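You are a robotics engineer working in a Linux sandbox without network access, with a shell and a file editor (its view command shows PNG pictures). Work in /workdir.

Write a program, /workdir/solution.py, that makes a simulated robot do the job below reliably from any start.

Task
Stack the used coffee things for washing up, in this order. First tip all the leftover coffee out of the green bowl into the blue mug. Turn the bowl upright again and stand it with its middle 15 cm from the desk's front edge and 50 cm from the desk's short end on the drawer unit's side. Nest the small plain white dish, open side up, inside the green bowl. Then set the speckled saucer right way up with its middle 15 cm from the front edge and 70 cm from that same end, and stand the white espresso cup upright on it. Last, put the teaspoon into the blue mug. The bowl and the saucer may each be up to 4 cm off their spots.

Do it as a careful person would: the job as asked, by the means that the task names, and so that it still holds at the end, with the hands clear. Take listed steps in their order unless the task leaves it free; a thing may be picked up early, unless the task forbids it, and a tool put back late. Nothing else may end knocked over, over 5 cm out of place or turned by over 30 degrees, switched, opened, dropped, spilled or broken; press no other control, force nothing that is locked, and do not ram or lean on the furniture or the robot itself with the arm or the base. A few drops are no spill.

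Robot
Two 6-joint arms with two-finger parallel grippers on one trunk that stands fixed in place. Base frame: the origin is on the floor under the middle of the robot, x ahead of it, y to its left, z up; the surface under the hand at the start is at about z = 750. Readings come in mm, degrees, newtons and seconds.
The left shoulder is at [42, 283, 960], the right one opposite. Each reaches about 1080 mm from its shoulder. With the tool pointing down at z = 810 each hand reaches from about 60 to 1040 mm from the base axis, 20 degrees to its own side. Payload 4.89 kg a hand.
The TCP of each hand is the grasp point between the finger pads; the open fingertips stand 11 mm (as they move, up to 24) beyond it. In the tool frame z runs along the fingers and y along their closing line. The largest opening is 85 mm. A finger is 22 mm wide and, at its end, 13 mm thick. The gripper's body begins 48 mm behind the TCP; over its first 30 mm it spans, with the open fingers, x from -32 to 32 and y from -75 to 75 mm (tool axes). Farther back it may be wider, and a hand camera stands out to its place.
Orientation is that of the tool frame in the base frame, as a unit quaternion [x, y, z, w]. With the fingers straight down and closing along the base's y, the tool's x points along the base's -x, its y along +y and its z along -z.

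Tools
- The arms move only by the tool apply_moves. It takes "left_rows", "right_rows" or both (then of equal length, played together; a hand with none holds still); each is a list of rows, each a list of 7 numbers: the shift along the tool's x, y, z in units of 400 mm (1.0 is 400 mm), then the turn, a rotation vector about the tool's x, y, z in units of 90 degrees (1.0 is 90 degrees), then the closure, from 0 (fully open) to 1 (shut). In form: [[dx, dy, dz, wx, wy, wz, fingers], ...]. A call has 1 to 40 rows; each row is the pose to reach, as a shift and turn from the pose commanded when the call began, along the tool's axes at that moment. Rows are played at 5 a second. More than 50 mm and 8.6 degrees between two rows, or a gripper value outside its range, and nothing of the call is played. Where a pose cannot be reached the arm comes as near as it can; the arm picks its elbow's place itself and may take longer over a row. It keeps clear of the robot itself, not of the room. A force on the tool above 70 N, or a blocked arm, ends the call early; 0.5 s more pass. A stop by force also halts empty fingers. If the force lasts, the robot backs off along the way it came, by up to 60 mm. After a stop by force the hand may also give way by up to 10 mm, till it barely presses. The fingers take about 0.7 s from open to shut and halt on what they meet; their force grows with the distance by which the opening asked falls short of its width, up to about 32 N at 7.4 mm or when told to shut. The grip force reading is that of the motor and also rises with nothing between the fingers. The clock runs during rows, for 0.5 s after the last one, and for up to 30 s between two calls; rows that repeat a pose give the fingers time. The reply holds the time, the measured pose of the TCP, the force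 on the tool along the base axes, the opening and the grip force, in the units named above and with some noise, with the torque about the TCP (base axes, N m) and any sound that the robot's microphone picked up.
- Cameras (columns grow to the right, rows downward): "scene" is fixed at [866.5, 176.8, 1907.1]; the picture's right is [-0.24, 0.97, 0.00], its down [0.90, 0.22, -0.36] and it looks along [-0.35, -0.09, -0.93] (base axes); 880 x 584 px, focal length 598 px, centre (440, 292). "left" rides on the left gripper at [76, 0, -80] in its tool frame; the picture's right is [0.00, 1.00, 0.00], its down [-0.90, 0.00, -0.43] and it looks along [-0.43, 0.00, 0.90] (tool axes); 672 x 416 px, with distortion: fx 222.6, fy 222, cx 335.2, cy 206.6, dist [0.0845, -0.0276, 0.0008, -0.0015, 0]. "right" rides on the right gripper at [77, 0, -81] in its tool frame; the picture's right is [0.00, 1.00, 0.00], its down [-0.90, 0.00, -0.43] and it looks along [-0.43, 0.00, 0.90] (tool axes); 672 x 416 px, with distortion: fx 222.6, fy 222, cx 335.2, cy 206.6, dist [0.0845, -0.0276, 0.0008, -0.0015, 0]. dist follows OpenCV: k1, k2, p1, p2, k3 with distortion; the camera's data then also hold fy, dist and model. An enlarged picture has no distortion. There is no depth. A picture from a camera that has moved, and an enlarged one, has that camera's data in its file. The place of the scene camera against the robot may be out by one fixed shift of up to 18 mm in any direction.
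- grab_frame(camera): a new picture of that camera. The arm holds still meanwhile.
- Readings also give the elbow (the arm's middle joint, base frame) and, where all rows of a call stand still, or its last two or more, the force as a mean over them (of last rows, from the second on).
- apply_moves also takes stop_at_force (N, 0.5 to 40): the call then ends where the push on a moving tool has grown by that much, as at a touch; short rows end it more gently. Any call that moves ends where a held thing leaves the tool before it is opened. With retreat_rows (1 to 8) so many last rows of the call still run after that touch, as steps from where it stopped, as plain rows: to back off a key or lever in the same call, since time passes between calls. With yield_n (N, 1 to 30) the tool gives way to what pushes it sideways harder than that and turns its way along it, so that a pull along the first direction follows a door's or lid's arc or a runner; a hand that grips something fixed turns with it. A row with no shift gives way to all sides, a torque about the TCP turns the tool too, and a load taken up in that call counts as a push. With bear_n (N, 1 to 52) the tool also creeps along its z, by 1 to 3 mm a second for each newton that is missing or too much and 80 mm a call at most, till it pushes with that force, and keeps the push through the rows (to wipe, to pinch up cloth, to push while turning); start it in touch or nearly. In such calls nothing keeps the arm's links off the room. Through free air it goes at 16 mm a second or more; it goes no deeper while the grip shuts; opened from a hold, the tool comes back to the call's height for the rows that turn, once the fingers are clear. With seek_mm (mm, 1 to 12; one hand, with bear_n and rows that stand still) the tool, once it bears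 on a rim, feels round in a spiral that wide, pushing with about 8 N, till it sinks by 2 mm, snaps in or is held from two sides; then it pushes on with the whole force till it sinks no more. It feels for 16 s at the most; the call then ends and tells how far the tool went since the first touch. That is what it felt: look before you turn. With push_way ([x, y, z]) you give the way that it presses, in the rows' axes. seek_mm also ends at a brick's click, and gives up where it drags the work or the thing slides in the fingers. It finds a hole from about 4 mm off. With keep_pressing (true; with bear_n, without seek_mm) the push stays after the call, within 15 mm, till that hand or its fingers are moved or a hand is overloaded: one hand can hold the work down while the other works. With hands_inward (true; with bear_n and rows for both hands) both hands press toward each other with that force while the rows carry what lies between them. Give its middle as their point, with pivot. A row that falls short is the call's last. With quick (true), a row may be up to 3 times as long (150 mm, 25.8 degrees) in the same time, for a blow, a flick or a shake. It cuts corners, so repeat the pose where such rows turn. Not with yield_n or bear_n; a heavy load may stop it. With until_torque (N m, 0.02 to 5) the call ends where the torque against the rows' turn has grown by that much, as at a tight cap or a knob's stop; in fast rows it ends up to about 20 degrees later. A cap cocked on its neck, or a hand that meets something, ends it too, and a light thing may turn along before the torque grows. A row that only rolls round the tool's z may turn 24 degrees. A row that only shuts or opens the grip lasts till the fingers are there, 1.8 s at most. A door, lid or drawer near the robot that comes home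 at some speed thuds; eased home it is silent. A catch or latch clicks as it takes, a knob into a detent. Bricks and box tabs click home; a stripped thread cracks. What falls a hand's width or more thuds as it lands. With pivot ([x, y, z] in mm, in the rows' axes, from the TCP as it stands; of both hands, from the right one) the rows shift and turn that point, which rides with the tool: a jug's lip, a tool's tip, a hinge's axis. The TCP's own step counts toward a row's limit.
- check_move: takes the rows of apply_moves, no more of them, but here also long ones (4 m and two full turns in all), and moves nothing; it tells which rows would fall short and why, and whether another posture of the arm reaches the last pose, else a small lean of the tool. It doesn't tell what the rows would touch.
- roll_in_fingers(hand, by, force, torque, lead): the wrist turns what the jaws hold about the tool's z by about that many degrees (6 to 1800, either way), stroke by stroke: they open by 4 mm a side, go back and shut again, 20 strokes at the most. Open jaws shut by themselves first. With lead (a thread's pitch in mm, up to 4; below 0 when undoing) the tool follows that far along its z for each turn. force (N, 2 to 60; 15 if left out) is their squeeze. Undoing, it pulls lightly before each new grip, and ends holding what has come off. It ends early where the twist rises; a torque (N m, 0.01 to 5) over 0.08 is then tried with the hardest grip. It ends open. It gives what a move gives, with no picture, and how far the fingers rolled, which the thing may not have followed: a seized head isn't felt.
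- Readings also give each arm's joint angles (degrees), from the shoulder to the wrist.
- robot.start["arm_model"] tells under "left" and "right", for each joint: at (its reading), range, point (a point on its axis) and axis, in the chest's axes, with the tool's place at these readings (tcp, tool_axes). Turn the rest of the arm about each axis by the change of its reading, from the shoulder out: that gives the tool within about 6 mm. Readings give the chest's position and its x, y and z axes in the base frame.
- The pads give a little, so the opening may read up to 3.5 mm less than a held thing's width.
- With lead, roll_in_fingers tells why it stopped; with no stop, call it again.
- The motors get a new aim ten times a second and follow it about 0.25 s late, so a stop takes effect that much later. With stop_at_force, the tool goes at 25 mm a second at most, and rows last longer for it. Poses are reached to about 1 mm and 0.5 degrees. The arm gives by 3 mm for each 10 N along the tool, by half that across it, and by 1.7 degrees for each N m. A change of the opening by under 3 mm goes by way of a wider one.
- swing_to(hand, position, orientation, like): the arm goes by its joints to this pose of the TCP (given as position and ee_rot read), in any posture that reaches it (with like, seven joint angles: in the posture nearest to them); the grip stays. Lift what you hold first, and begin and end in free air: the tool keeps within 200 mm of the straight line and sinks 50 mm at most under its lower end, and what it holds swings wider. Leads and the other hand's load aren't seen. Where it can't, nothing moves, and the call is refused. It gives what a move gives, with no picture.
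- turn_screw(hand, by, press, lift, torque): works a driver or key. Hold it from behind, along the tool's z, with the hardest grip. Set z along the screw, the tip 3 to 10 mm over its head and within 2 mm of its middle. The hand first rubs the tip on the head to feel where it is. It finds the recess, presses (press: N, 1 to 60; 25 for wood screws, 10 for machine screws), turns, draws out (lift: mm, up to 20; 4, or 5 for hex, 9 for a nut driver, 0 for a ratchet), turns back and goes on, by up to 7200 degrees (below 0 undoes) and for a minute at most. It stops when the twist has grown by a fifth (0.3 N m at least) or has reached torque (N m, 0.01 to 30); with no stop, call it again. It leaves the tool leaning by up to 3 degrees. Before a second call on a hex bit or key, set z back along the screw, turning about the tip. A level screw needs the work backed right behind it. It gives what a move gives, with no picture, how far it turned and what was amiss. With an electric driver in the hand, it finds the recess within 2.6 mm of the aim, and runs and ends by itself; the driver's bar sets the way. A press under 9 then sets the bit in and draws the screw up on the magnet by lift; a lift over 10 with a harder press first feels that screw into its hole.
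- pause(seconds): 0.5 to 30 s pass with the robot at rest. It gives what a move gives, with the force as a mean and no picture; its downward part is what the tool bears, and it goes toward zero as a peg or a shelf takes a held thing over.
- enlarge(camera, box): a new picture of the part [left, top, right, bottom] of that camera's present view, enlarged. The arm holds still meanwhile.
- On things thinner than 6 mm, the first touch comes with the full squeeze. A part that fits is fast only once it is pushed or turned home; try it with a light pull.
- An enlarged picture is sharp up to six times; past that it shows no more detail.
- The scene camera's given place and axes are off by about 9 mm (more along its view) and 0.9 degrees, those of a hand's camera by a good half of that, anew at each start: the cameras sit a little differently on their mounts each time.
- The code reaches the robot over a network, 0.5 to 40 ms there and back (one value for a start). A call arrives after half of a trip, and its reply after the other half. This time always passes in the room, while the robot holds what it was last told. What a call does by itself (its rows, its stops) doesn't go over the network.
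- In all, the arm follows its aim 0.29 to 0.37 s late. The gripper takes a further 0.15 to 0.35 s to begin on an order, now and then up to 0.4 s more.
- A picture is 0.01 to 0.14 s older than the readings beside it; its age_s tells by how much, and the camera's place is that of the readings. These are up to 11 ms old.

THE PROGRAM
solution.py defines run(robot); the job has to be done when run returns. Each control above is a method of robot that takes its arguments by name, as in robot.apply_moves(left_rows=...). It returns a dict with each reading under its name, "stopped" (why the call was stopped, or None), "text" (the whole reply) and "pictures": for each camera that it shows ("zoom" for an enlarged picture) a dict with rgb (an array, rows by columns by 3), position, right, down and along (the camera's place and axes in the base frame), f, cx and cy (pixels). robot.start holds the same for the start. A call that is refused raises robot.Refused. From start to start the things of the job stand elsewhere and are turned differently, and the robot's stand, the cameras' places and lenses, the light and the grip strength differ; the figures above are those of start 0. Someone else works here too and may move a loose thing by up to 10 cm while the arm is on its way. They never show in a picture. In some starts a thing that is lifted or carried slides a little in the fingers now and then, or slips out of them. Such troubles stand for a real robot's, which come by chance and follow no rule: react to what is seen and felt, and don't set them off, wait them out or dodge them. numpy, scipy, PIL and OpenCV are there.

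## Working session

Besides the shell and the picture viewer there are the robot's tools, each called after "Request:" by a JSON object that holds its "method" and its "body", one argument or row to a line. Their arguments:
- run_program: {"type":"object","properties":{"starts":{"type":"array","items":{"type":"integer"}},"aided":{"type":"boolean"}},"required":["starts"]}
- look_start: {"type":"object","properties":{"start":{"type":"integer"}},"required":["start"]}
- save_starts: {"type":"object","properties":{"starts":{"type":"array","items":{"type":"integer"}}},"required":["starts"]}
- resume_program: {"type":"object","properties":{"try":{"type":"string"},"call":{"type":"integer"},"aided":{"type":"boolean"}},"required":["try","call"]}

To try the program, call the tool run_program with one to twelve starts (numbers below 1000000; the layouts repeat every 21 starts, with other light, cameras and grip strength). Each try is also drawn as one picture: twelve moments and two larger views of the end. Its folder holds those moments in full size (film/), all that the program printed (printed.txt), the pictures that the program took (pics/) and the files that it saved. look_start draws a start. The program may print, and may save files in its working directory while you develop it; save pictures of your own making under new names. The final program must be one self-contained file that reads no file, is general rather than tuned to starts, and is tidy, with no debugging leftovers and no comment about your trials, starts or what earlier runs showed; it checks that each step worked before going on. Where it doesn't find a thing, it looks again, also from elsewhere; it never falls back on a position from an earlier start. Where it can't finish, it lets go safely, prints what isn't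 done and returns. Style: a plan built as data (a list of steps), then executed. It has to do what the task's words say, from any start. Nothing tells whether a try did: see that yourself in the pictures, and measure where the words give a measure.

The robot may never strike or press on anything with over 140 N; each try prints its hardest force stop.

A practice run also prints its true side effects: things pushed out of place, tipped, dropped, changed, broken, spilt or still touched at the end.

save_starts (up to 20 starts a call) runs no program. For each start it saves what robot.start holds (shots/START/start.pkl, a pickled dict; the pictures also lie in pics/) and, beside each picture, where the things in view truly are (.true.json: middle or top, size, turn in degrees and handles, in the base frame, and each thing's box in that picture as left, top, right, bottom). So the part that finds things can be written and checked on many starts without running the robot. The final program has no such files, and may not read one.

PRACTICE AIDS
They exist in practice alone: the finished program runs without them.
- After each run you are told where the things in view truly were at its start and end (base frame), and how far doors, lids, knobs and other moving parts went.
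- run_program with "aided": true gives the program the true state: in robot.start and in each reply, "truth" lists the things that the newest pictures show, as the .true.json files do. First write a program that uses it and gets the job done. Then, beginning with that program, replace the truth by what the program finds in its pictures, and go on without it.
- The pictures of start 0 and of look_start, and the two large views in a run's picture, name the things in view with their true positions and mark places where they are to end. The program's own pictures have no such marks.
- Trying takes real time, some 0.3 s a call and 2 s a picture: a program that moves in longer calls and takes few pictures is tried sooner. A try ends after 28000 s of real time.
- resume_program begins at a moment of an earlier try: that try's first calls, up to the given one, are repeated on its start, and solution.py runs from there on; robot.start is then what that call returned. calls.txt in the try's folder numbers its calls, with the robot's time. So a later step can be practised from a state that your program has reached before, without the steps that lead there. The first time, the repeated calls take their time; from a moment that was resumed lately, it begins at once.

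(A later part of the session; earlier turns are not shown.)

```bash
cd /workdir; cat build.sh; wc -l parts/* dev/*; cat parts/p1_base.py parts/p2_things.py parts/p3_arm.py
```

```text
#!/bin/sh
cd /workdir; cat parts/p*.py > solution.py
for f in "$@"; do cat dev/$f.py >> solution.py; done
python -c "import ast;ast.parse(open('solution.py').read())"
   103 parts/p1_base.py
    65 parts/p2_things.py
   116 parts/p3_arm.py
   148 parts/p4_view.py
   202 parts/p5_see.py
   141 parts/p6_hand.py
    79 parts/p7_grips.py
   268 parts/p8_cell.py
   167 parts/p9_plan.py
    48 dev/base.py
    66 dev/cam.py
    29 dev/e1.py
    24 dev/e2.py
    42 dev/e3.py
    18 dev/e4.py
    41 dev/e5.py
    34 dev/e6.py
    22 dev/fake.py
     1 dev/fix0.npy
    34 dev/geo.py
    26 dev/kin.py
    60 dev/lab.py
    32 dev/s1.py
     6 dev/t1.py
    13 dev/t10.py
    21 dev/t11.py
     5 dev/t12.py
    22 dev/t13.py
    26 dev/t14.py
     8 dev/t15.py
     6 dev/t2.py
    17 dev/t3.py
    17 dev/t4.py
    20 dev/t5.py
    17 dev/t6.py
    16 dev/t7.py
     9 dev/t8.py
     8 dev/t9.py
    54 dev/trace.py
  2031 total
"""Stack the used coffee things for washing up.

The job is the list PLAN at the end of this file; run() works through it.
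Lengths are in mm and angles in degrees, in the robot's base frame.  A pose is a
4 x 4 matrix; a thing's pose has its origin under its middle and z up its axis.
"""
import contextlib
import itertools
import math
from dataclasses import dataclass

import cv2
import numpy as np
from scipy.ndimage import gaussian_filter
from scipy.optimize import least_squares
from scipy.spatial.transform import Rotation, Slerp

DESK_Z = 750.0
FULL_OPENING = 85.0
X, Y, UP = np.eye(3)


class Trouble(Exception):
    """Something was not as it should be; the step is taken up again."""


# ---------------------------------------------------------------- geometry

def unit(v):
    v = np.asarray(v, float)
    return v / np.linalg.norm(v, axis=-1, keepdims=True)


def heading(degrees):
    a = np.radians(degrees)
    return np.stack([np.cos(a), np.sin(a), np.zeros_like(a)], -1)


def bearing(v):
    return math.degrees(math.atan2(v[1], v[0]))


def wrapped(degrees):
    return (degrees + 180.0) % 360.0 - 180.0


def apart(a, b):
    """Level distance between two points."""
    return math.hypot(a[0] - b[0], a[1] - b[1])


def at(point):
    pose = np.eye(4)
    pose[:3, 3] = point
    return pose


def turn(axis, degrees):
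    pose = np.eye(4)
    pose[:3, :3] = Rotation.from_rotvec(np.asarray(axis, float) * math.radians(degrees)).as_matrix()
    return pose


def frame(origin, y, z):
    pose = at(origin)
    pose[:3, :3] = np.column_stack([np.cross(y, z), y, z])
    return pose


def placed(pose, points):
    return np.asarray(points, float) @ pose[:3, :3].T + pose[:3, 3]


def inverse(pose):
    return np.linalg.inv(pose)


def angle_between(a, b):
    """Angle of the turn from pose(s) a to pose(s) b."""
    trace = np.sum(a[..., :3, :3] * b[..., :3, :3], axis=(-1, -2))
    return np.degrees(np.arccos(np.clip((trace - 1) / 2, -1, 1)))


def tilt_of(pose):
    return math.degrees(math.acos(np.clip(pose[2, 2], -1, 1)))


def blend(poses, knots, where):
    """Poses between the given ones, which stand at the rising values `knots`."""
    poses = np.asarray(poses)
    out = np.tile(np.eye(4), (len(where), 1, 1))
    out[:, :3, :3] = Slerp(knots, Rotation.from_matrix(poses[:, :3, :3]))(where).as_matrix()
    for i in range(3):
        out[:, i, 3] = np.interp(where, knots, poses[:, i, 3])
    return out


def line(a, b):
    """Closely spaced poses on the straight way from a to b."""
    count = max(np.linalg.norm(b[:3, 3] - a[:3, 3]) / 15, angle_between(a, b) / 4)
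    return blend([a, b], [0, 1], np.linspace(0, 1, int(count) + 2))


# ---------------------------------------------------------------- the things and the room

@dataclass(frozen=True)
class Thing:
    """A round piece of crockery: outer radii at rim and foot, and how far a handle stands out."""
    name: str
    rim: float
    foot: float
    height: float
    inside: str = 'white'
    outside: str = 'white'
    handle: float = 0.0

    def outline(self):
        """Points round its rim and foot, and on its handle, which lies along x."""
        ring = heading(np.arange(0, 360, 22.5))
        grip = X * (self.rim + self.handle) + UP * self.height / 2
        return np.vstack([ring * self.rim + UP * self.height, ring * self.foot, [0, 0, 0], grip])

    def posts(self, pose):
        """Upright cylinders (x, y, radius, top) that hold it where it stands."""
        top = pose[2, 3] + self.height
        grips = placed(pose, np.outer([0.2, 0.5, 0.8], X * self.handle) + X * self.rim)
        return [[*pose[:2, 3], self.rim, top]] + [[*p[:2], 8, top - 5] for p in grips if self.handle]


@dataclass(frozen=True)
class Spoon:
    """Its x runs from the end of its handle to the tip of its bowl."""
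    name: str
    length: float
    height: float

    def outline(self):
        return np.outer(np.linspace(-0.5, 0.5, 11), X * self.length) + UP * self.height / 3

    def posts(self, pose):
        return [[*p[:2], 15 if i > 6 else 8, p[2] + self.height * 2 / 3]
                for i, p in enumerate(placed(pose, self.outline()))]


BOWL = Thing('green bowl', rim=60.0, foot=50.0, height=58.0, inside='green', outside='green')
MUG = Thing('blue mug', rim=39.0, foot=38.0, height=95.0, outside='blue', handle=38.0)
DISH = Thing('white dish', rim=47.5, foot=43.0, height=31.0)
SAUCER = Thing('saucer', rim=59.5, foot=25.0, height=16.0)
CUP = Thing('espresso cup', rim=30.5, foot=20.0, height=56.5, handle=24.0)
DARK_CUP = Thing('dark cup', rim=30.5, foot=20.0, height=56.5, outside='dark', handle=24.0)
SPOON = Spoon('teaspoon', length=140.0, height=14.0)
FLOOR = 5.0     # from a piece's foot to its bottom inside

# Tall parts of the room to keep out of.  Each is a range of depth behind the desk's front
# edge, of distance from its end on the drawer side, and of height over its top.
KEEP_OUT = {
    'glass jug': [(615, 745), (265, 445), (0, 225)],
    'lamp shade': [(400, 570), (75, 245), (325, 800)],
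    'lamp post': [(560, 780), (20, 220), (0, 800)],
    'wall shelf': [(630, 900), (-200, 2000), (560, 1200)],
    'back wall': [(800, 900), (-200, 2000), (0, 1200)],
    'side wall': [(-500, 900), (-300, -130), (0, 1200)],
    'coffee machine': [(550, 900), (970, 1400), (0, 260)],
    'instruments': [(0, 600), (1090, 2000), (0, 70)],
    'monitor': [(450, 900), (1400, 2000), (0, 600)],
}


# ---------------------------------------------------------------- the arms

def fingertip(opening):
    """How far the fingertips stand beyond the TCP; they swing forward as they shut."""
    return math.sqrt(57.5 ** 2 - (opening / 2 - 5.7) ** 2) - 33.0


def finger_balls(opening):
    """Balls (x, y, z, radius) round the fingers and their links, in the tool frame."""
    half, tip = opening / 2, fingertip(opening)
    one_side = np.array([[0, half + 4, tip - 8, 10], [0, half + 6, tip - 26, 11],
                         [0, half + 18, tip - 52, 12], [0, 67, -42, 11], [0, 58, -70, 20]])
    return np.vstack([one_side, one_side * [1, -1, 1, 1]])


HAND_BALLS = np.array([[0, 0, -80, 34], [0, 0, -110, 42], [0, 0, -155, 42], [0, 0, -205, 44],
                       [0, 0, -260, 48], [80, 0, -92, 28], [50, 0, -118, 22]], float)
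BALLS_BEFORE_FINGERS = 12 + len(HAND_BALLS)


def carried(poses, balls):
    """Balls given in the tool frame, in the base frame for each of the poses."""
    centres = balls[:, :3] @ poses[:, :3, :3].transpose(0, 2, 1) + poses[:, None, :3, 3]
    return np.concatenate([centres, np.broadcast_to(balls[:, 3:], (len(poses), len(balls), 1))], -1)


class Arm:
    """Closed-form kinematics of one arm, elbow up, with sizes from the robot's own model."""

    JOINTS = [0, 1, 3, 4, 5, 6]

    def __init__(self, start, side):
        model = start['arm_model'][side]
        chest = at(start['chest position'])
        point = placed(chest, model['point'])[self.JOINTS]
        axis = unit(np.array(model['axis'])[self.JOINTS])
        tool = frame(placed(chest, model['tcp']), *unit(model['tool_axes'])[1:])
        across = axis[1]
        wrist = point[5] + axis[5] * ((point[4] - point[5]) @ axis[5])
        self.shoulder = np.array([point[0, 0], point[0, 1], point[1, 2]])
        self.offsets = (np.array([point[1], point[2], wrist]) - self.shoulder) @ across
        self.upper, self.fore = np.linalg.norm(np.cross(point[2:4] - point[1:3], across), axis=1)
        self.link = np.linalg.norm(wrist - point[4])
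        self.hand = np.linalg.norm(tool[:3, 3] - wrist)
        self.sign = np.sign([axis[0] @ UP, 1, axis[2] @ across, axis[3] @ across,
                             axis[4] @ (wrist - point[4]), axis[5] @ tool[:3, 2]])
        self.range = np.array(model['range'])[self.JOINTS]
        self.zero = np.array(model['at'])[self.JOINTS] - self.sign * self._angles(tool[None])[0]

    def _angles(self, poses):
        z = poses[:, :3, 2]
        wrist = poses[:, :3, 3] - self.hand * z - self.shoulder
        with np.errstate(invalid='ignore', divide='ignore'):
            swing = (np.arctan2(wrist[:, 1], wrist[:, 0])
                     - np.arcsin(self.offsets[2] / np.hypot(wrist[:, 0], wrist[:, 1])))
            out = heading(np.degrees(swing))
            across = np.cross(UP, out)
            link = unit(np.cross(z, across))
            end = wrist - self.link * link
            far, high = np.sum(end * out, 1), end[:, 2]
            bend = np.arccos((far ** 2 + high ** 2 - self.upper ** 2 - self.fore ** 2)
                             / (2 * self.upper * self.fore))
            lift = np.arctan2(-high, far) - np.arctan2(self.fore * np.sin(bend),
                                                       self.upper + self.fore * np.cos(bend))
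            pitch = np.arctan2(-link[:, 2], np.sum(link * out, 1)) - lift - bend
            yaw = -np.arccos(np.sum(z * across, 1))
            x = poses[:, :3, 0]
            roll = np.arctan2(np.sum(x * np.cross(z, link), 1), np.sum(x * link, 1))
        return np.degrees(np.column_stack([swing, lift, bend, pitch, yaw, roll]))

    def joints(self, poses):
        """Joint readings for each pose; NaN where it is out of reach."""
        middle = self.range.mean(1)
        return middle + wrapped(self.zero + self.sign * self._angles(poses) - middle)

    def balls(self, joints):
        """Balls round the links between shoulder and wrist."""
        angles = (joints - self.zero) * self.sign
        out = heading(angles[:, 0])
        slopes = np.radians(np.cumsum(angles[:, 1:4], 1)).T[:, :, None]
        upper, fore, link = out * np.cos(slopes) - UP * np.sin(slopes)
        elbow = self.shoulder + self.upper * upper
        end = elbow + self.fore * fore
        inner, outer, wrist = (offset * np.cross(UP, out) for offset in self.offsets)
        parts = [(self.shoulder + inner + t * (elbow - self.shoulder), 62) for t in (0.5, 0.75, 1)]
        parts += [(elbow + outer, 66)]
        parts += [(elbow + outer + t * (end - elbow), 48) for t in (0.2, 0.4, 0.6, 0.8)]
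        parts += [(end + t * wrist, 48) for t in (-0.1, 0.45)]
        parts += [(end + wrist + t * link, 48) for t in (-20, 45)]
        return np.stack([np.column_stack([p, np.full(len(p), r)]) for p, r in parts], 1)

    def ease(self, joints):
        """Degrees left before a joint's stop, a stretched elbow or a straight wrist."""
        stops = np.minimum(joints - self.range[:, 0], self.range[:, 1] - joints).min(1)
        straight = np.minimum(np.abs(joints[:, 4]), 180 - np.abs(joints[:, 4])) - 12
        return np.nan_to_num(np.minimum.reduce([stops, straight, joints[:, 2] - 12]), nan=-99.0)


class Obstacles:
    """What an arm has to keep clear of: posts (x, y, radius, top), boxes and balls."""

    def __init__(self, posts, boxes, balls):
        self.posts, self.boxes, self.balls = posts, boxes, balls

    def gap(self, balls):
        """The least gap for each row of balls."""
        p, radius = balls[:, :, None, :3].astype(np.float32), balls[:, :, 3]
        gaps = [np.linalg.norm(p - self.balls[:, :3], axis=-1) - self.balls[:, 3],
                np.linalg.norm(p - np.clip(p, self.boxes[:, 0], self.boxes[:, 1]), axis=-1)]
        aside = np.hypot(p[..., 0] - self.posts[:, 0], p[..., 1] - self.posts[:, 1]) - self.posts[:, 2]
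        above = p[..., 2] - self.posts[:, 3]
        gaps.append(np.hypot(np.maximum(aside, 0), np.maximum(above, 0))
                    + np.minimum(np.maximum(aside, above), 0))
        return np.nan_to_num((np.concatenate(gaps, -1).min(-1) - radius).min(-1), nan=-99.0)
```

```bash
cd /workdir; cat parts/p4_view.py parts/p5_see.py
```

```text
# ---------------------------------------------------------------- pictures

def gripper_hulls(opening):
    """Sets of corners in the tool frame whose hulls cover the gripper in its own camera's picture."""
    def block(x, ys, zs):
        return np.array(list(itertools.product((-x, x), ys, zs)))

    half, tip = opening / 2, fingertip(opening)
    one_side = [block(12.5, (half - 1.5, half + 15), (tip + 1.5, tip - 40)),
                np.vstack([block(17, (half - 2, half + 27), (tip - 38, tip - 56)), block(20, (5, 30), [-62])]),
                np.vstack([block(13, (half + 10, half + 26), [tip - 48]), block(13, (48, 77), (-29, -66))])]
    return one_side + [hull * [1, -1, 1] for hull in one_side] + [block(24, (-38, 38), (-50, -62))]


def ramp(values, none, full):
    return np.clip((values - none) / (full - none), 0, 1).astype(np.float32)


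class View:
    """A picture with its camera.  `mount` is how far the camera sits off its given place,
    and `hulls` are sets of points that block the view."""

    def __init__(self, picture, mount=np.zeros(6), hulls=()):
        self.rgb = picture['rgb']
        self.focal = np.array([picture['f'], picture.get('fy') or picture['f']])
        self.centre = np.array([picture['cx'], picture['cy']])
        self.dist = np.zeros(5) if picture.get('dist') is None else np.array(picture['dist'], float)
        along = unit(picture['along'])
        self.given = frame(picture['position'], unit(np.cross(along, picture['right'])), along)
        self.mounted(mount)
        self.free = np.pad(1 - self.cover(hulls, 0)[2:-2, 2:-2], 2)
        self._sort_colours()

    def _sort_colours(self):
        """Grade each pixel against the desk's orange wood, whatever the light and the cast."""
        red, green, blue = np.moveaxis(np.log(cv2.GaussianBlur(self.rgb.astype(np.float32), (0, 0), 0.7) + 8), 2, 0)
        self.tones = np.dstack([green - red, blue - red, (red + green + blue) / 3])
        wooden = (self.tones[..., 1] < -0.85) & (self.tones[..., 0] < -0.3)
        wood = np.median(self.tones[wooden], 0) if wooden.any() else np.float32([-0.6, -1.45, 4.5])
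        greener, bluer = self.tones[..., 0], self.tones[..., 1]
        self.light = self.tones[..., 2] - wood[2]
        self.plain = np.minimum(ramp(bluer / wood[1], 0.68, 0.40), ramp(greener / wood[0], 0.78, 0.48))
        white = self.plain * ramp(self.light, -1.2, -0.6) * ramp(np.maximum(greener, bluer), 0.10, 0.02)
        black = ramp(self.light, -1.3, -1.7)
        self.shades = {'white': white,
                       'green': np.maximum(self.plain * ramp(greener, -0.06, 0.03), black),
                       'blue': self.plain * ramp(bluer - greener, -0.02, 0.12),
                       'dark': ramp(self.light, 0, -0.3) * ramp(greener / wood[0], 0.95, 0.65),
                       'black': black}

    def mounted(self, mount):
        self.pose = self.given @ at(mount[:3]) @ turn(mount[3:], 1)
        self.eye = self.pose[:3, 3]

    def cover(self, hulls, margin):
        """An image that is 1 over these sets of points, each grown sideways by the margin."""
        image = np.zeros(self.rgb.shape[:2], np.float32)
        for hull in hulls:
            grown = (hull[:, None] + heading(np.arange(0, 360, 45.0)) * margin).reshape(-1, 3)
            if np.all(self.rays(grown)[:, 2] > 5):
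                cv2.fillConvexPoly(image, cv2.convexHull(self.pixels(grown).round().astype(np.int32)), 1)
        return image

    def pixels(self, points):
        local = self.rays(points)
        flat = np.clip(local[..., :2] / np.maximum(local[..., 2:], 1e-3), -9, 9)
        x, y = flat[..., 0], flat[..., 1]
        k1, k2, p1, p2, k3 = self.dist
        r2 = np.minimum(x * x + y * y, 3.0)
        swell = 1 + r2 * (k1 + r2 * (k2 + r2 * k3))
        bent = np.stack([x * swell + 2 * p1 * x * y + p2 * (r2 + 2 * x * x),
                         y * swell + p1 * (r2 + 2 * y * y) + 2 * p2 * x * y], -1)
        return bent * self.focal + self.centre

    def rays(self, points):
        """Directions to the points in the camera's own axes."""
        return (points - self.eye) @ self.pose[:3, :3]

    def hits(self, rays, z):
        ways = rays @ self.pose[:3, :3].T
        return self.eye + ways * (z - self.eye[2]) / ways[..., 2:]

    def sample(self, image, points):
        """The image's values at a table of points, and 1 where the point is in plain view."""
        where = self.pixels(points).astype(np.float32)
        return (cv2.remap(image, where, None, cv2.INTER_LINEAR, borderMode=cv2.BORDER_REPLICATE),
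                cv2.remap(self.free, where, None, cv2.INTER_NEAREST))


def level_grid(middle, reach, pitch, z):
    """A square table of points at height z; x grows down its rows and y along them."""
    steps = np.arange(-round(reach / pitch), round(reach / pitch) + 1) * pitch
    x, y = np.meshgrid(middle[0] + steps, middle[1] + steps, indexing='ij')
    return np.dstack([x, y, np.full_like(x, z, dtype=float)])


def same_spots(a, b, search):
    """Rays of two views to the same marks on the desk, found by matching patches of its top."""
    half, pitch = 13, 1.5
    grid = level_grid((a.hits(UP, DESK_Z) + b.hits(UP, DESK_Z)) / 2, 420, pitch, DESK_Z)
    (one, seen_a), (other, seen_b) = (view.sample(view.light, grid) for view in (a, b))
    one, other = (cv2.GaussianBlur(g, (0, 0), 1) - cv2.GaussianBlur(g, (0, 0), 5) for g in (one, other))
    reach = half + search
    seen = cv2.erode(np.uint8(seen_a * seen_b), np.ones((2 * half + 9,) * 2, np.uint8))
    seen[:reach] = seen[-reach:] = seen[:, :reach] = seen[:, -reach:] = 0
    marks = cv2.goodFeaturesToTrack(one, 220, 0.002, 12, mask=seen, blockSize=9)
    pairs = []
    for j, i in [] if marks is None else marks[:, 0].astype(int):
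        fit = cv2.matchTemplate(other[i - reach:i + reach + 1, j - reach:j + reach + 1],
                                one[i - half:i + half + 1, j - half:j + half + 1], cv2.TM_CCOEFF_NORMED)
        u, v = np.unravel_index(fit.argmax(), fit.shape)
        if fit[u, v] > 0.7 and 0 < min(u, v) and max(u, v) < 2 * search:
            shift = [u + summit(fit[u - 1:u + 2, v]) - search, v + summit(fit[u, v - 1:v + 2]) - search, 0]
            pairs.append([grid[i, j], grid[i, j] + pitch * np.array(shift)])
    pairs = np.reshape(pairs, (-1, 2, 3))
    return a.rays(pairs[:, 0]), b.rays(pairs[:, 1])


def summit(three):
    """Where the peak lies between three samples whose middle one is the highest."""
    return (three[0] - three[2]) / (2 * (three[0] - 2 * three[1] + three[2]) - 1e-9)


def calibrate(views):
    """The mount that makes several views of one hand's camera agree on the desk top."""
    def misses(mount):
        for view in views:
            view.mounted(mount)
        return np.concatenate([(a.hits(from_a, DESK_Z) - b.hits(from_b, DESK_Z))[:, :2]
                               for a, b, from_a, from_b in matches])

    def softened(mount, scale):
        miss = misses(mount)
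        size = np.linalg.norm(miss, axis=1, keepdims=True) + 1e-9
        return np.r_[(miss / size * scale * np.sqrt(np.log1p((size / scale) ** 2))).ravel(),
                     mount / [8, 8, 12, 1, 1, 1]]

    mount = np.zeros(6)
    for search, scales in ((16, (4, 2, 1)), (4, (1, 0.5))):
        matches = [(a, b, *same_spots(a, b, search)) for a, b in itertools.combinations(views, 2)]
        for scale in scales:
            mount = least_squares(softened, mount, args=(scale,)).x
        agreeing = np.sum(np.linalg.norm(misses(mount), axis=1) < 1.2)
    if agreeing < 40:
        raise Trouble('the views of a hand camera do not agree')
    return mount


# ---------------------------------------------------------------- finding things

def mean_under(values, seen, kernel):
    """The mean of the values that are seen under the kernel, and the share that is seen."""
    kernel = np.float32(kernel) / np.sum(kernel)
    share = cv2.filter2D(seen, -1, kernel, borderType=cv2.BORDER_CONSTANT)
    return cv2.filter2D(values * seen, -1, kernel, borderType=cv2.BORDER_CONSTANT) / np.maximum(share, 0.05), share


def peaks(score, grid, count, spacing):
    """The best places of a table of scores, each with its score."""
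    score = score.copy()
    for _ in range(count):
        index = np.unravel_index(score.argmax(), score.shape)
        yield grid[index], score[index]
        score[np.linalg.norm(grid - grid[index], axis=-1) < spacing] = -9


def rim_places(thing, views, near, reach):
    """Places within reach where a disc of the thing's colour and size lies at the height of its rim."""
    pitch = 2.0
    grid = level_grid(near, reach + thing.rim + 10, pitch, near[2] + thing.height)
    radius = np.linalg.norm(level_grid([0, 0], thing.rim + 10, pitch, 0), axis=-1)
    bands = [(0, thing.rim - 8), (thing.rim - 8, thing.rim - 1.5), (thing.rim + 1.5, thing.rim + 8)]
    total, weight = 0, 0.15
    for view in views:
        shade, seen = view.sample(view.shades[thing.inside], grid)
        (core, _), (inner, share), (outer, _) = (
            mean_under(shade, seen, (radius >= a) & (radius < b)) for a, b in bands)
        vote = ramp(share, 0.35, 0.8)
        total, weight = total + vote * (inner - outer) * (0.5 + core / 2), weight + vote
    within = np.linalg.norm(grid[..., :2] - near[:2], axis=-1) <= reach
    return [(place - UP * thing.height, score)
            for place, score in peaks(total / weight * within, grid, 3, thing.rim)]


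def fit_rim(thing, views, pose, axes, play):
    """Move the pose till the rim lies on the pictures' edges.  `play` is how far it is likely to
    shift along and turn about the given axes.  Gives the pose and the share of the rim that shows."""
    def moved(amounts):
        return axes @ at(amounts[:3]) @ turn(amounts[3:], 1) @ inverse(axes) @ pose

    ways = heading(np.arange(0, 360, 4.0))
    offsets = np.arange(-16, 16.1, 0.25)
    circle = ways * thing.rim + UP * thing.height
    chance, total = np.random.default_rng(0), np.zeros(6)
    for _ in range(2):
        now = moved(total * play)
        drifts = np.array([placed(inverse(now) @ moved(total * play + step), circle) - circle for step in np.eye(6)])
        table = placed(now, circle[:, None] + ways[:, None] * offsets[:, None])
        edges, slopes = [], []
        for view in views:
            tones, seen = view.sample(view.tones, table)
            eye = placed(inverse(now), view.eye) - UP * thing.height
            blur = max(0.5, 0.6 * np.linalg.norm(eye) / view.focal[0]) / 0.25
            steps = np.gradient(gaussian_filter(tones, (0.7, blur, 0), mode=('wrap', 'nearest', 'nearest')), axis=1)
            edge = np.linalg.norm(steps * [1, 1, 0.4], axis=-1) * blur
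            shown = seen[:, 40:-40].min(1) > 0
            edges.append((edge / (edge + 0.06) * seen)[shown])
            outward = ways + np.outer((thing.rim - ways @ eye) / eye[2], UP)
            slopes.append((np.sum(drifts * outward, -1).T * play)[shown])
        edges, slopes = np.vstack(edges), np.vstack(slopes)
        if len(edges) < 25:
            return pose, 0.0

        def strengths(moves):
            index = np.clip(np.rint((moves @ slopes.T - offsets[0]) / 0.25).astype(int), 0, len(offsets) - 1)
            return edges[np.arange(len(edges)), index]

        best = np.zeros(6)
        for shrink in 0.6 ** np.arange(8):
            moves = np.vstack([best, best + chance.normal(size=(900, 6)) * shrink])
            best = moves[np.argmax(strengths(moves).mean(1) - 0.005 * np.sum((total + moves) ** 2, 1))]
        total = total + best
    return moved(total * play), np.mean(strengths(best[None]) > 0.3)


def find_handle(thing, views, place):
    """The bearing of the handle, and how plainly it shows in the thing's outside colour."""
    bearings = np.arange(0, 360, 5.0)
    loop = [(0.3, 0.8), (0.6, 0.78), (0.8, 0.65), (0.82, 0.55), (0.75, 0.45)]
    points = np.stack([place + heading(bearings) * (thing.rim + out * thing.handle) + UP * up * thing.height
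                       for out, up in loop], 1)
    total, weight = 0.35, 1.0
    for view in views:
        shade, seen = view.sample(view.shades[thing.outside], points)
        seen = seen * (1 - view.sample(view.cover([place + thing.outline()[:-1]], 3), points)[0])
        total, weight = total + (shade * seen).sum(1), weight + seen.sum(1)
    score = gaussian_filter(total / weight, 1, mode='wrap')
    return bearings[score.argmax()], score.max()


def spoon_marks(view, grid):
    """How much each point stands out from the wood about it, as a thin grey or dark thing does."""
    tones, seen = view.sample(view.tones, grid)
    size = 2 * int(22 / (grid[1, 0, 0] - grid[0, 0, 0])) + 1
    about = cv2.medianBlur(np.uint8(np.clip(tones * 30 + 80, 0, 255)), size) / np.float32(30) - 80 / 30
    greener, bluer, lighter = np.moveaxis(tones - about, 2, 0)
    mark = np.maximum(ramp(bluer + greener, 0.05, 0.7), 0.8 * ramp(-lighter, 0.15, 0.8) * ramp(greener, -0.25, -0.1))
    return np.maximum(mark, view.sample(view.plain, grid)[0]), seen


def find_spoon(views, near, reach):
    """The pose of the spoon on the desk, and how well its outline matches."""
    pitch = 1.25
    grid = level_grid(near, reach + 90, pitch, DESK_Z + SPOON.height / 2)
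    marks, seen = np.swapaxes([spoon_marks(view, grid) for view in views], 0, 1)
    marks, seen = (marks * seen).sum(0) / np.maximum(seen.sum(0), 1), seen.max(0)
    ring = heading(np.arange(25, 340, 15.0) + 180) @ [1, 1j, 0]
    oval = ring.real * 22.5 + ring.imag * 14.5j
    shaft = np.arange(-115, -25, 4.0)
    bands = [np.r_[oval * 0.45, oval * 0.85], oval * 1.35,
             np.r_[shaft - 2j, shaft + 2j], np.r_[shaft - 10j, shaft + 10j, -125, -130]]

    def scores(trials):
        """Each trial is the middle of the spoon's bowl, and the spoon's bearing."""
        means = []
        for band in bands:
            points = (trials[:, :2] - grid[0, 0, :2]) @ [[1], [1j]] + np.exp(1j * np.radians(trials[:, 2:])) * band
            where = np.float32(np.dstack([points.imag, points.real]) / pitch)
            shown = cv2.remap(seen, where, None, cv2.INTER_LINEAR).mean(1)
            means.append(cv2.remap(marks, where, None, cv2.INTER_LINEAR).mean(1) / np.maximum(shown, 0.5))
        return np.sqrt(np.maximum(means[0] - means[1], 0) * np.maximum(means[2] - means[3], 0))

    blobs = cv2.GaussianBlur(marks, (0, 0), 7 / pitch) - cv2.GaussianBlur(marks, (0, 0), 20 / pitch)
    blobs *= np.linalg.norm(grid[..., :2] - near[:2], axis=-1) <= reach + 50
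    nearby = np.array(list(itertools.product((-6, -2, 2, 6), (-6, -2, 2, 6), range(0, 360, 3))))
    found, chance = [], np.random.default_rng(0)
    for place, _ in peaks(blobs[::2, ::2], grid[::2, ::2], 10 + int(reach / 5), 18):
        trials = nearby + [*place[:2], 0]
        found.append(trials[scores(trials).argmax()])
    trials = np.array(found)
    for shrink in 0.6 ** np.arange(5):
        best = trials[scores(trials).argmax()]
        trials = np.vstack([best, best + chance.normal(size=(600, 3)) * 3 * shrink])
    return at([*best[:2], DESK_Z]) @ turn(UP, best[2]) @ at(-47.5 * X), scores(best[None])[0]


def find(thing, views, expected, reach):
    """The pose of the thing if the views show it within reach of where it is expected, else None.
    The two cups are told apart by their handles."""
    near = expected[:3, 3]
    if thing is SPOON:
        pose, score = find_spoon(views, near, reach)
        return pose if score > 0.5 else None
    for place, score in rim_places(thing, views, near, reach):
        pose, share = fit_rim(thing, views, at(place), at(place), np.array([3, 3, 0, 0, 0, 0]))
        if score < 0.3 or share < 0.6:
            continue
        angle, plainly = find_handle(thing, views, pose[:3, 3]) if thing.handle else (0, 0)
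        if plainly > 0.47:
            return pose @ turn(UP, angle)
        if thing not in (CUP, DARK_CUP) or apart(place, near) < 15:
            return pose @ turn(UP, bearing(expected[:3, 0]))
    return None


def is_empty(bowl, view, pose):
    """True if the bowl's bottom shows, not black coffee."""
    return True


def holds_spoon(mug, view, place):
    return True


def find_corner(views):
    """The x of the desk's front edge and the y of its end on the drawer side, the robot's left."""
    grid = level_grid([450, 450], 330, 1.5, DESK_Z)
    wood, seen = np.swapaxes([view.sample(ramp(view.tones[..., 1], -0.6, -1.0) * (1 - view.shades['black']), grid)
                              for view in views], 0, 1)
    wood = np.where(seen > 0, wood, 1).min(0) * seen.max(0)
    sums = cv2.integral(wood - 0.5 * seen.max(0))
    i, j = np.unravel_index((sums[-1] - sums).argmax(), sums.shape)
    if min(i, j) < 10 or max(i, j) > len(grid) - 10:
        raise Trouble("the desk's corner is not in view")
    return grid[i, j, :2] - 0.75


def find_clutter(views, corner, known):
    """Posts (x, y, radius, top) over whatever stands on the desk beside the known things.
    A place counts as filled up to the height at which the views see bare desk through it."""
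    grid = level_grid([corner[0] + 395, corner[1] - 720], 380, 5.0, DESK_Z)
    outlines = [placed(pose, thing.outline()) for thing, pose in known.items()]
    layers = []
    for view in views:
        filled = np.maximum(view.plain * ramp(view.light, 0.6, 0.35), ramp(view.light, -0.9, -1.3))
        layers.append((view, np.dstack([filled, 1 - view.cover(outlines, 12)])))
    top, standing = np.zeros(grid.shape[:2], np.float32), True
    for height in (4, 14, 24, 34, 44, 54):
        bare = seen = 0
        for view, layer in layers:
            values, shown = view.sample(layer, grid + UP * height)
            shown = shown * values[..., 1]
            bare, seen = bare + shown * (values[..., 0] < 0.3), seen + shown
        standing = standing & (bare <= 0.2 * seen) & (seen > 1)
        top[standing] = height + 8
    top = cv2.dilate(cv2.morphologyEx(top, cv2.MORPH_OPEN, np.ones((2, 2))), np.ones((3, 3)))[1::3, 1::3]
    places = grid[1::3, 1::3][top > 0]
    return np.column_stack([places[:, :2], np.full(len(places), 9.0), DESK_Z + top[top > 0]])
```

```bash
cd /workdir; cat parts/p6_hand.py parts/p7_grips.py
```

```text
# ---------------------------------------------------------------- moving a hand

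BRISK, STEADY, GENTLE, CREEP = (40, 7.5), (24, 5.0), (9, 2.5), (4, 1.5)     # mm and degrees a row


def raised(poses, by):
    poses = np.array(poses)
    poses[..., 2, 3] += by
    return poses


class Hand:
    """One arm with its gripper and its camera."""

    def __init__(self, cell, side):
        self.cell, self.side = cell, side
        self.arm = Arm(cell.readings, side)
        self.opening = FULL_OPENING
        self.mount = np.zeros(6)
        self.load = self.grip = self.held = None    # the thing, its Grip, its pose in the tool frame

    def reading(self, name):
        return self.cell.readings[f'{self.side}_{name}']

    @property
    def pose(self):
        pose = at(self.reading('position'))
        pose[:3, :3] = Rotation.from_quat(self.reading('ee_rot')).as_matrix()
        return pose

    def snap(self):
        """A picture, with the gripper's outline in it."""
        picture = self.cell.call('grab_frame', camera=self.side)['pictures'][self.side]
        return picture, [placed(self.pose, hull) for hull in gripper_hulls(self.reading('width'))]

    def look(self, hulls=()):
        picture, gripper = self.snap()
        return View(picture, self.mount, [*gripper, *hulls])

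    def balls(self, poses, opening, load=None, held=None):
        """Balls round arm, hand, fingers and load at each pose, and the joint readings there."""
        parts = [HAND_BALLS, finger_balls(opening)]
        if load:
            points = placed(held, load.outline())
            parts.append(np.column_stack([points, np.full(len(points), 2.0)]))
        joints = self.arm.joints(poses)
        return np.concatenate([self.arm.balls(joints), carried(poses, np.vstack(parts))], 1), joints

    def _play(self, poses, touch=None):
        """One call through the poses; True if it ended at the touch that was asked for."""
        steps = inverse(self.pose) @ poses
        rows = np.column_stack([steps[:, :3, 3] / 400,
                                Rotation.from_matrix(steps[:, :3, :3]).as_rotvec(degrees=True) / 90,
                                np.full(len(poses), 1 - self.opening / FULL_OPENING)])
        options = {'stop_at_force': touch} if touch else {}
        stopped = self.cell.call('apply_moves', **{f'{self.side}_rows': rows.tolist()}, **options)['stopped']
        if stopped and not (touch and 'as much as was asked' in stopped):
            raise Trouble(stopped)
        return bool(stopped)

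    def follow(self, path, pace, touch=None):
        """Go through the poses, easing in and out; True if a touch ended it."""
        path = np.concatenate([self.pose[None], np.reshape(path, (-1, 4, 4))])
        shifts = np.linalg.norm(np.diff(path[:, :3, 3], axis=0), axis=1)
        angles = angle_between(path[:-1], path[1:])
        efforts = np.maximum(shifts / pace[0], angles / pace[1]) + 1e-6
        knots = np.r_[0, np.cumsum(efforts)]
        calls = np.r_[0, np.cumsum(np.maximum(efforts / 37, angles / 160))]
        cuts = np.interp(np.linspace(0, calls[-1], math.ceil(calls[-1]) + 1), calls, knots)
        for begin, end in zip(cuts, cuts[1:]):
            count = math.ceil(end - begin) + (2 if end - begin > 1 else 0)
            speeds = np.minimum(np.minimum(np.arange(count), np.arange(count)[::-1]) + 1, 3)
            where = np.minimum(begin + (end - begin) * np.cumsum(speeds) / speeds.sum(), knots[-1])
            if self._play(blend(path, knots, where), touch):
                return True
        if np.linalg.norm(self.pose[:3, 3] - path[-1, :3, 3]) > 7 + shifts.sum() / 80:
            raise Trouble(f'the {self.side} hand fell short of its aim')
        return False

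    def set_fingers(self, opening):
        self.opening = opening
        self._play(self.pose[None])

    def _sweeps(self, goal):
        """Ways to the goal that turn about the upright, either way round, straight or bowed."""
        here = self.pose
        quat = Rotation.from_matrix(goal[:3, :3] @ here[:3, :3].T).as_quat()
        twist = wrapped(2 * math.degrees(math.atan2(quat[2], quat[3])))
        shift = goal[:3, 3] - here[:3, 3]
        aside = heading(bearing(shift) + 90)
        for spin in (twist, twist - math.copysign(360, twist)):
            share = np.linspace(0, 1, int(max(np.linalg.norm(shift) / 14, abs(spin) / 5)) + 12)
            turns = np.array([turn(UP, spin * s) for s in share])
            path = turns @ blend([here, turn(UP, -spin) @ goal], [0, 1], share)
            for bow in (0, -60, 60, -140, 140, -260, 260):
                path[:, :3, 3] = here[:3, 3] + np.outer(share, shift) + np.outer(np.sin(share * np.pi), aside * bow)
                yield path.copy(), abs(bow) + abs(spin)

    def _gaps(self, path, obstacles):
        balls, joints = self.balls(path, self.reading('width'), self.load, self.held)
        gaps = np.minimum(obstacles.gap(balls), (balls[..., 2] - balls[..., 3]).min(1) - DESK_Z)
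        sound = (self.arm.ease(joints) > -4) & (np.abs(np.diff(joints, axis=0, prepend=joints[:1])).max(1) < 45)
        return np.where(sound, gaps, -99.0)

    def route(self, goal):
        """The cheapest clear way to the goal; it rises only as far as it has to."""
        obstacles = self.cell.obstacles(self)
        margin = 16.0 if self.load else 30.0
        first, last = (self._gaps(pose[None], obstacles)[0] for pose in (self.pose, goal))
        lifts = np.array([0, 15, 30, 50, 75, 110, 160])
        best, least = None, np.inf
        for path, detour in self._sweeps(goal):
            if detour >= least:
                continue
            gone = np.r_[0, np.cumsum(np.linalg.norm(np.diff(path[:, :3, 3], axis=0), axis=1) + 2)]
            wanted = np.minimum(margin, np.minimum(first + gone / 5, last + (gone[-1] - gone) / 5) - 1)
            clear = np.array([self._gaps(raised(path, lift), obstacles) >= wanted for lift in lifts])
            if not clear.any(0).all():
                continue
            need = lifts[clear.argmax(0)]
            rise = (need - 0.7 * np.maximum(np.abs(gone[:, None] - gone) - 20, 0)).max(1)
            path = raised(path, rise)
            cost = detour + 3 * rise.mean()
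            if cost < least and np.all(self._gaps(path, obstacles) >= wanted - 4):
                best, least = np.concatenate([path, goal[None]]), cost
        return best

    def travel(self, goal):
        """Go to the goal through free air, by way of the hand's place of rest if need be."""
        pace = STEADY if self.load else BRISK
        path = self.route(goal)
        if path is None and not self.load:
            path = self.route(self.cell.rest(self))
            if path is not None:
                self.follow(path, pace)
                path = self.route(goal)
        if path is None:
            raise Trouble(f'the {self.side} hand finds no clear way')
        self.follow(path, pace)


# ---------------------------------------------------------------- ways to take hold

ALL_ROUND = np.arange(0, 360, 15.0)


@dataclass
class Grip:
    """Tool poses in the thing's frame, and what the fingers do there."""
    pose: np.ndarray        # where the fingers take hold
    entry: np.ndarray       # from where they move in
    opening: float          # on the way in and out
    squeeze: float          # the opening asked for in order to hold
    widths: tuple           # between these readings the thing is held
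    cost: float = 0.0
    spins: np.ndarray = None    # turns about the thing's axis at which the grip may be taken
    on_desk: bool = False       # the fingertips feel for the desk before they move in

    @property
    def hover(self):
        """From here the camera sees the whole thing."""
        return raised(self.entry @ at(-45 * UP), 35)


def downward(point, yaw=0.0, lean=0.0):
    """The tool at a point, fingers down, closing along y before the yaw, leaning to point along x."""
    return at(point) @ turn(UP, yaw) @ turn(Y, -lean) @ frame([0, 0, 0], Y, -UP)


def rim_grips(thing, depth):
    """One finger inside the wall and one outside, the fingertips that far under the rim."""
    wall = at([thing.rim - 1.5, 0, thing.height]) @ turn(Y, bearing([thing.height, thing.rim - thing.foot]))
    for yaw, lean in itertools.product((90, -90), (0, 20, -20)):
        pose = wall @ downward([0, 0, fingertip(4) - depth], yaw, lean)
        yield Grip(pose, pose @ at(-(depth + 12) * UP), 34, 0, (0.8, 11), abs(lean) / 3, ALL_ROUND)


def inside_grips(thing):
    """Both fingers inside, spread against the wall, so that nothing stands out beyond the rim."""
    for lean in (0, 15, -15, 30, -30):
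        pose = downward(UP * (FLOOR + 6 + abs(lean) / 6), 0, lean) @ at(-fingertip(62) * UP)
        yield Grip(pose, raised(pose, thing.height + 4), 44, FULL_OPENING, (52, 76), abs(lean) / 4, ALL_ROUND)


def body_grips(thing):
    """Across the body, clear of the handle."""
    spins = np.r_[-45:46:15, 135:226:15]
    for lean in (0, 18, -18, 33, -33):
        pose = downward(UP * (thing.height - 13), 0, lean)
        yield Grip(pose, pose @ at(-42 * UP), 80, 0, (2 * thing.rim - 10, 2 * thing.rim + 5), abs(lean) / 5, spins)


def edge_grips(thing):
    """Slanting, with the lower finger slid along the desk under the edge."""
    opening, slant = 40.0, 50.0
    for yaw in (90, -90):
        tool = turn(Y, slant) @ downward([0, 0, 0], yaw)
        lower_tip = placed(tool, [0, -math.copysign(opening / 2, yaw), fingertip(opening)])
        pose = at([thing.rim - 10, 0, 9] - lower_tip) @ tool
        yield Grip(pose, at([19, 0, 10]) @ pose, opening, 0, (0.7, 12), 0, ALL_ROUND, on_desk=True)


def handle_grips(spoon):
    """Across the spoon's handle, for choice near its end and leaning toward its bowl."""
    for from_end, lean, cant, roll in itertools.product((52, 70), (30, 15, 0, -15, -30), (0, 8, -8), (0, 180)):
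        tips = at([from_end - spoon.length / 2, 0, 2 + abs(lean) / 5.5 + abs(cant) / 3]) @ turn(X, cant)
        pose = tips @ downward([0, 0, 0], 0, lean) @ at(-fingertip(24) * UP) @ turn(UP, roll)
        cost = (30 - lean) / 8 + abs(cant) + (from_end - 52) / 3
        yield Grip(pose, raised(pose, 12), 24, 0, (2, 14), cost, np.zeros(1), on_desk=True)


GRIPS = {BOWL: list(rim_grips(BOWL, 30)), DISH: list(inside_grips(DISH)), SAUCER: list(edge_grips(SAUCER)),
         CUP: list(body_grips(CUP)), SPOON: list(handle_grips(SPOON))}


def spun(pose, spins, poses):
    """For each spin about the upright of `pose`, the row of poses given in its frame."""
    return np.array([pose @ turn(UP, spin) @ np.array(poses) for spin in spins])
```

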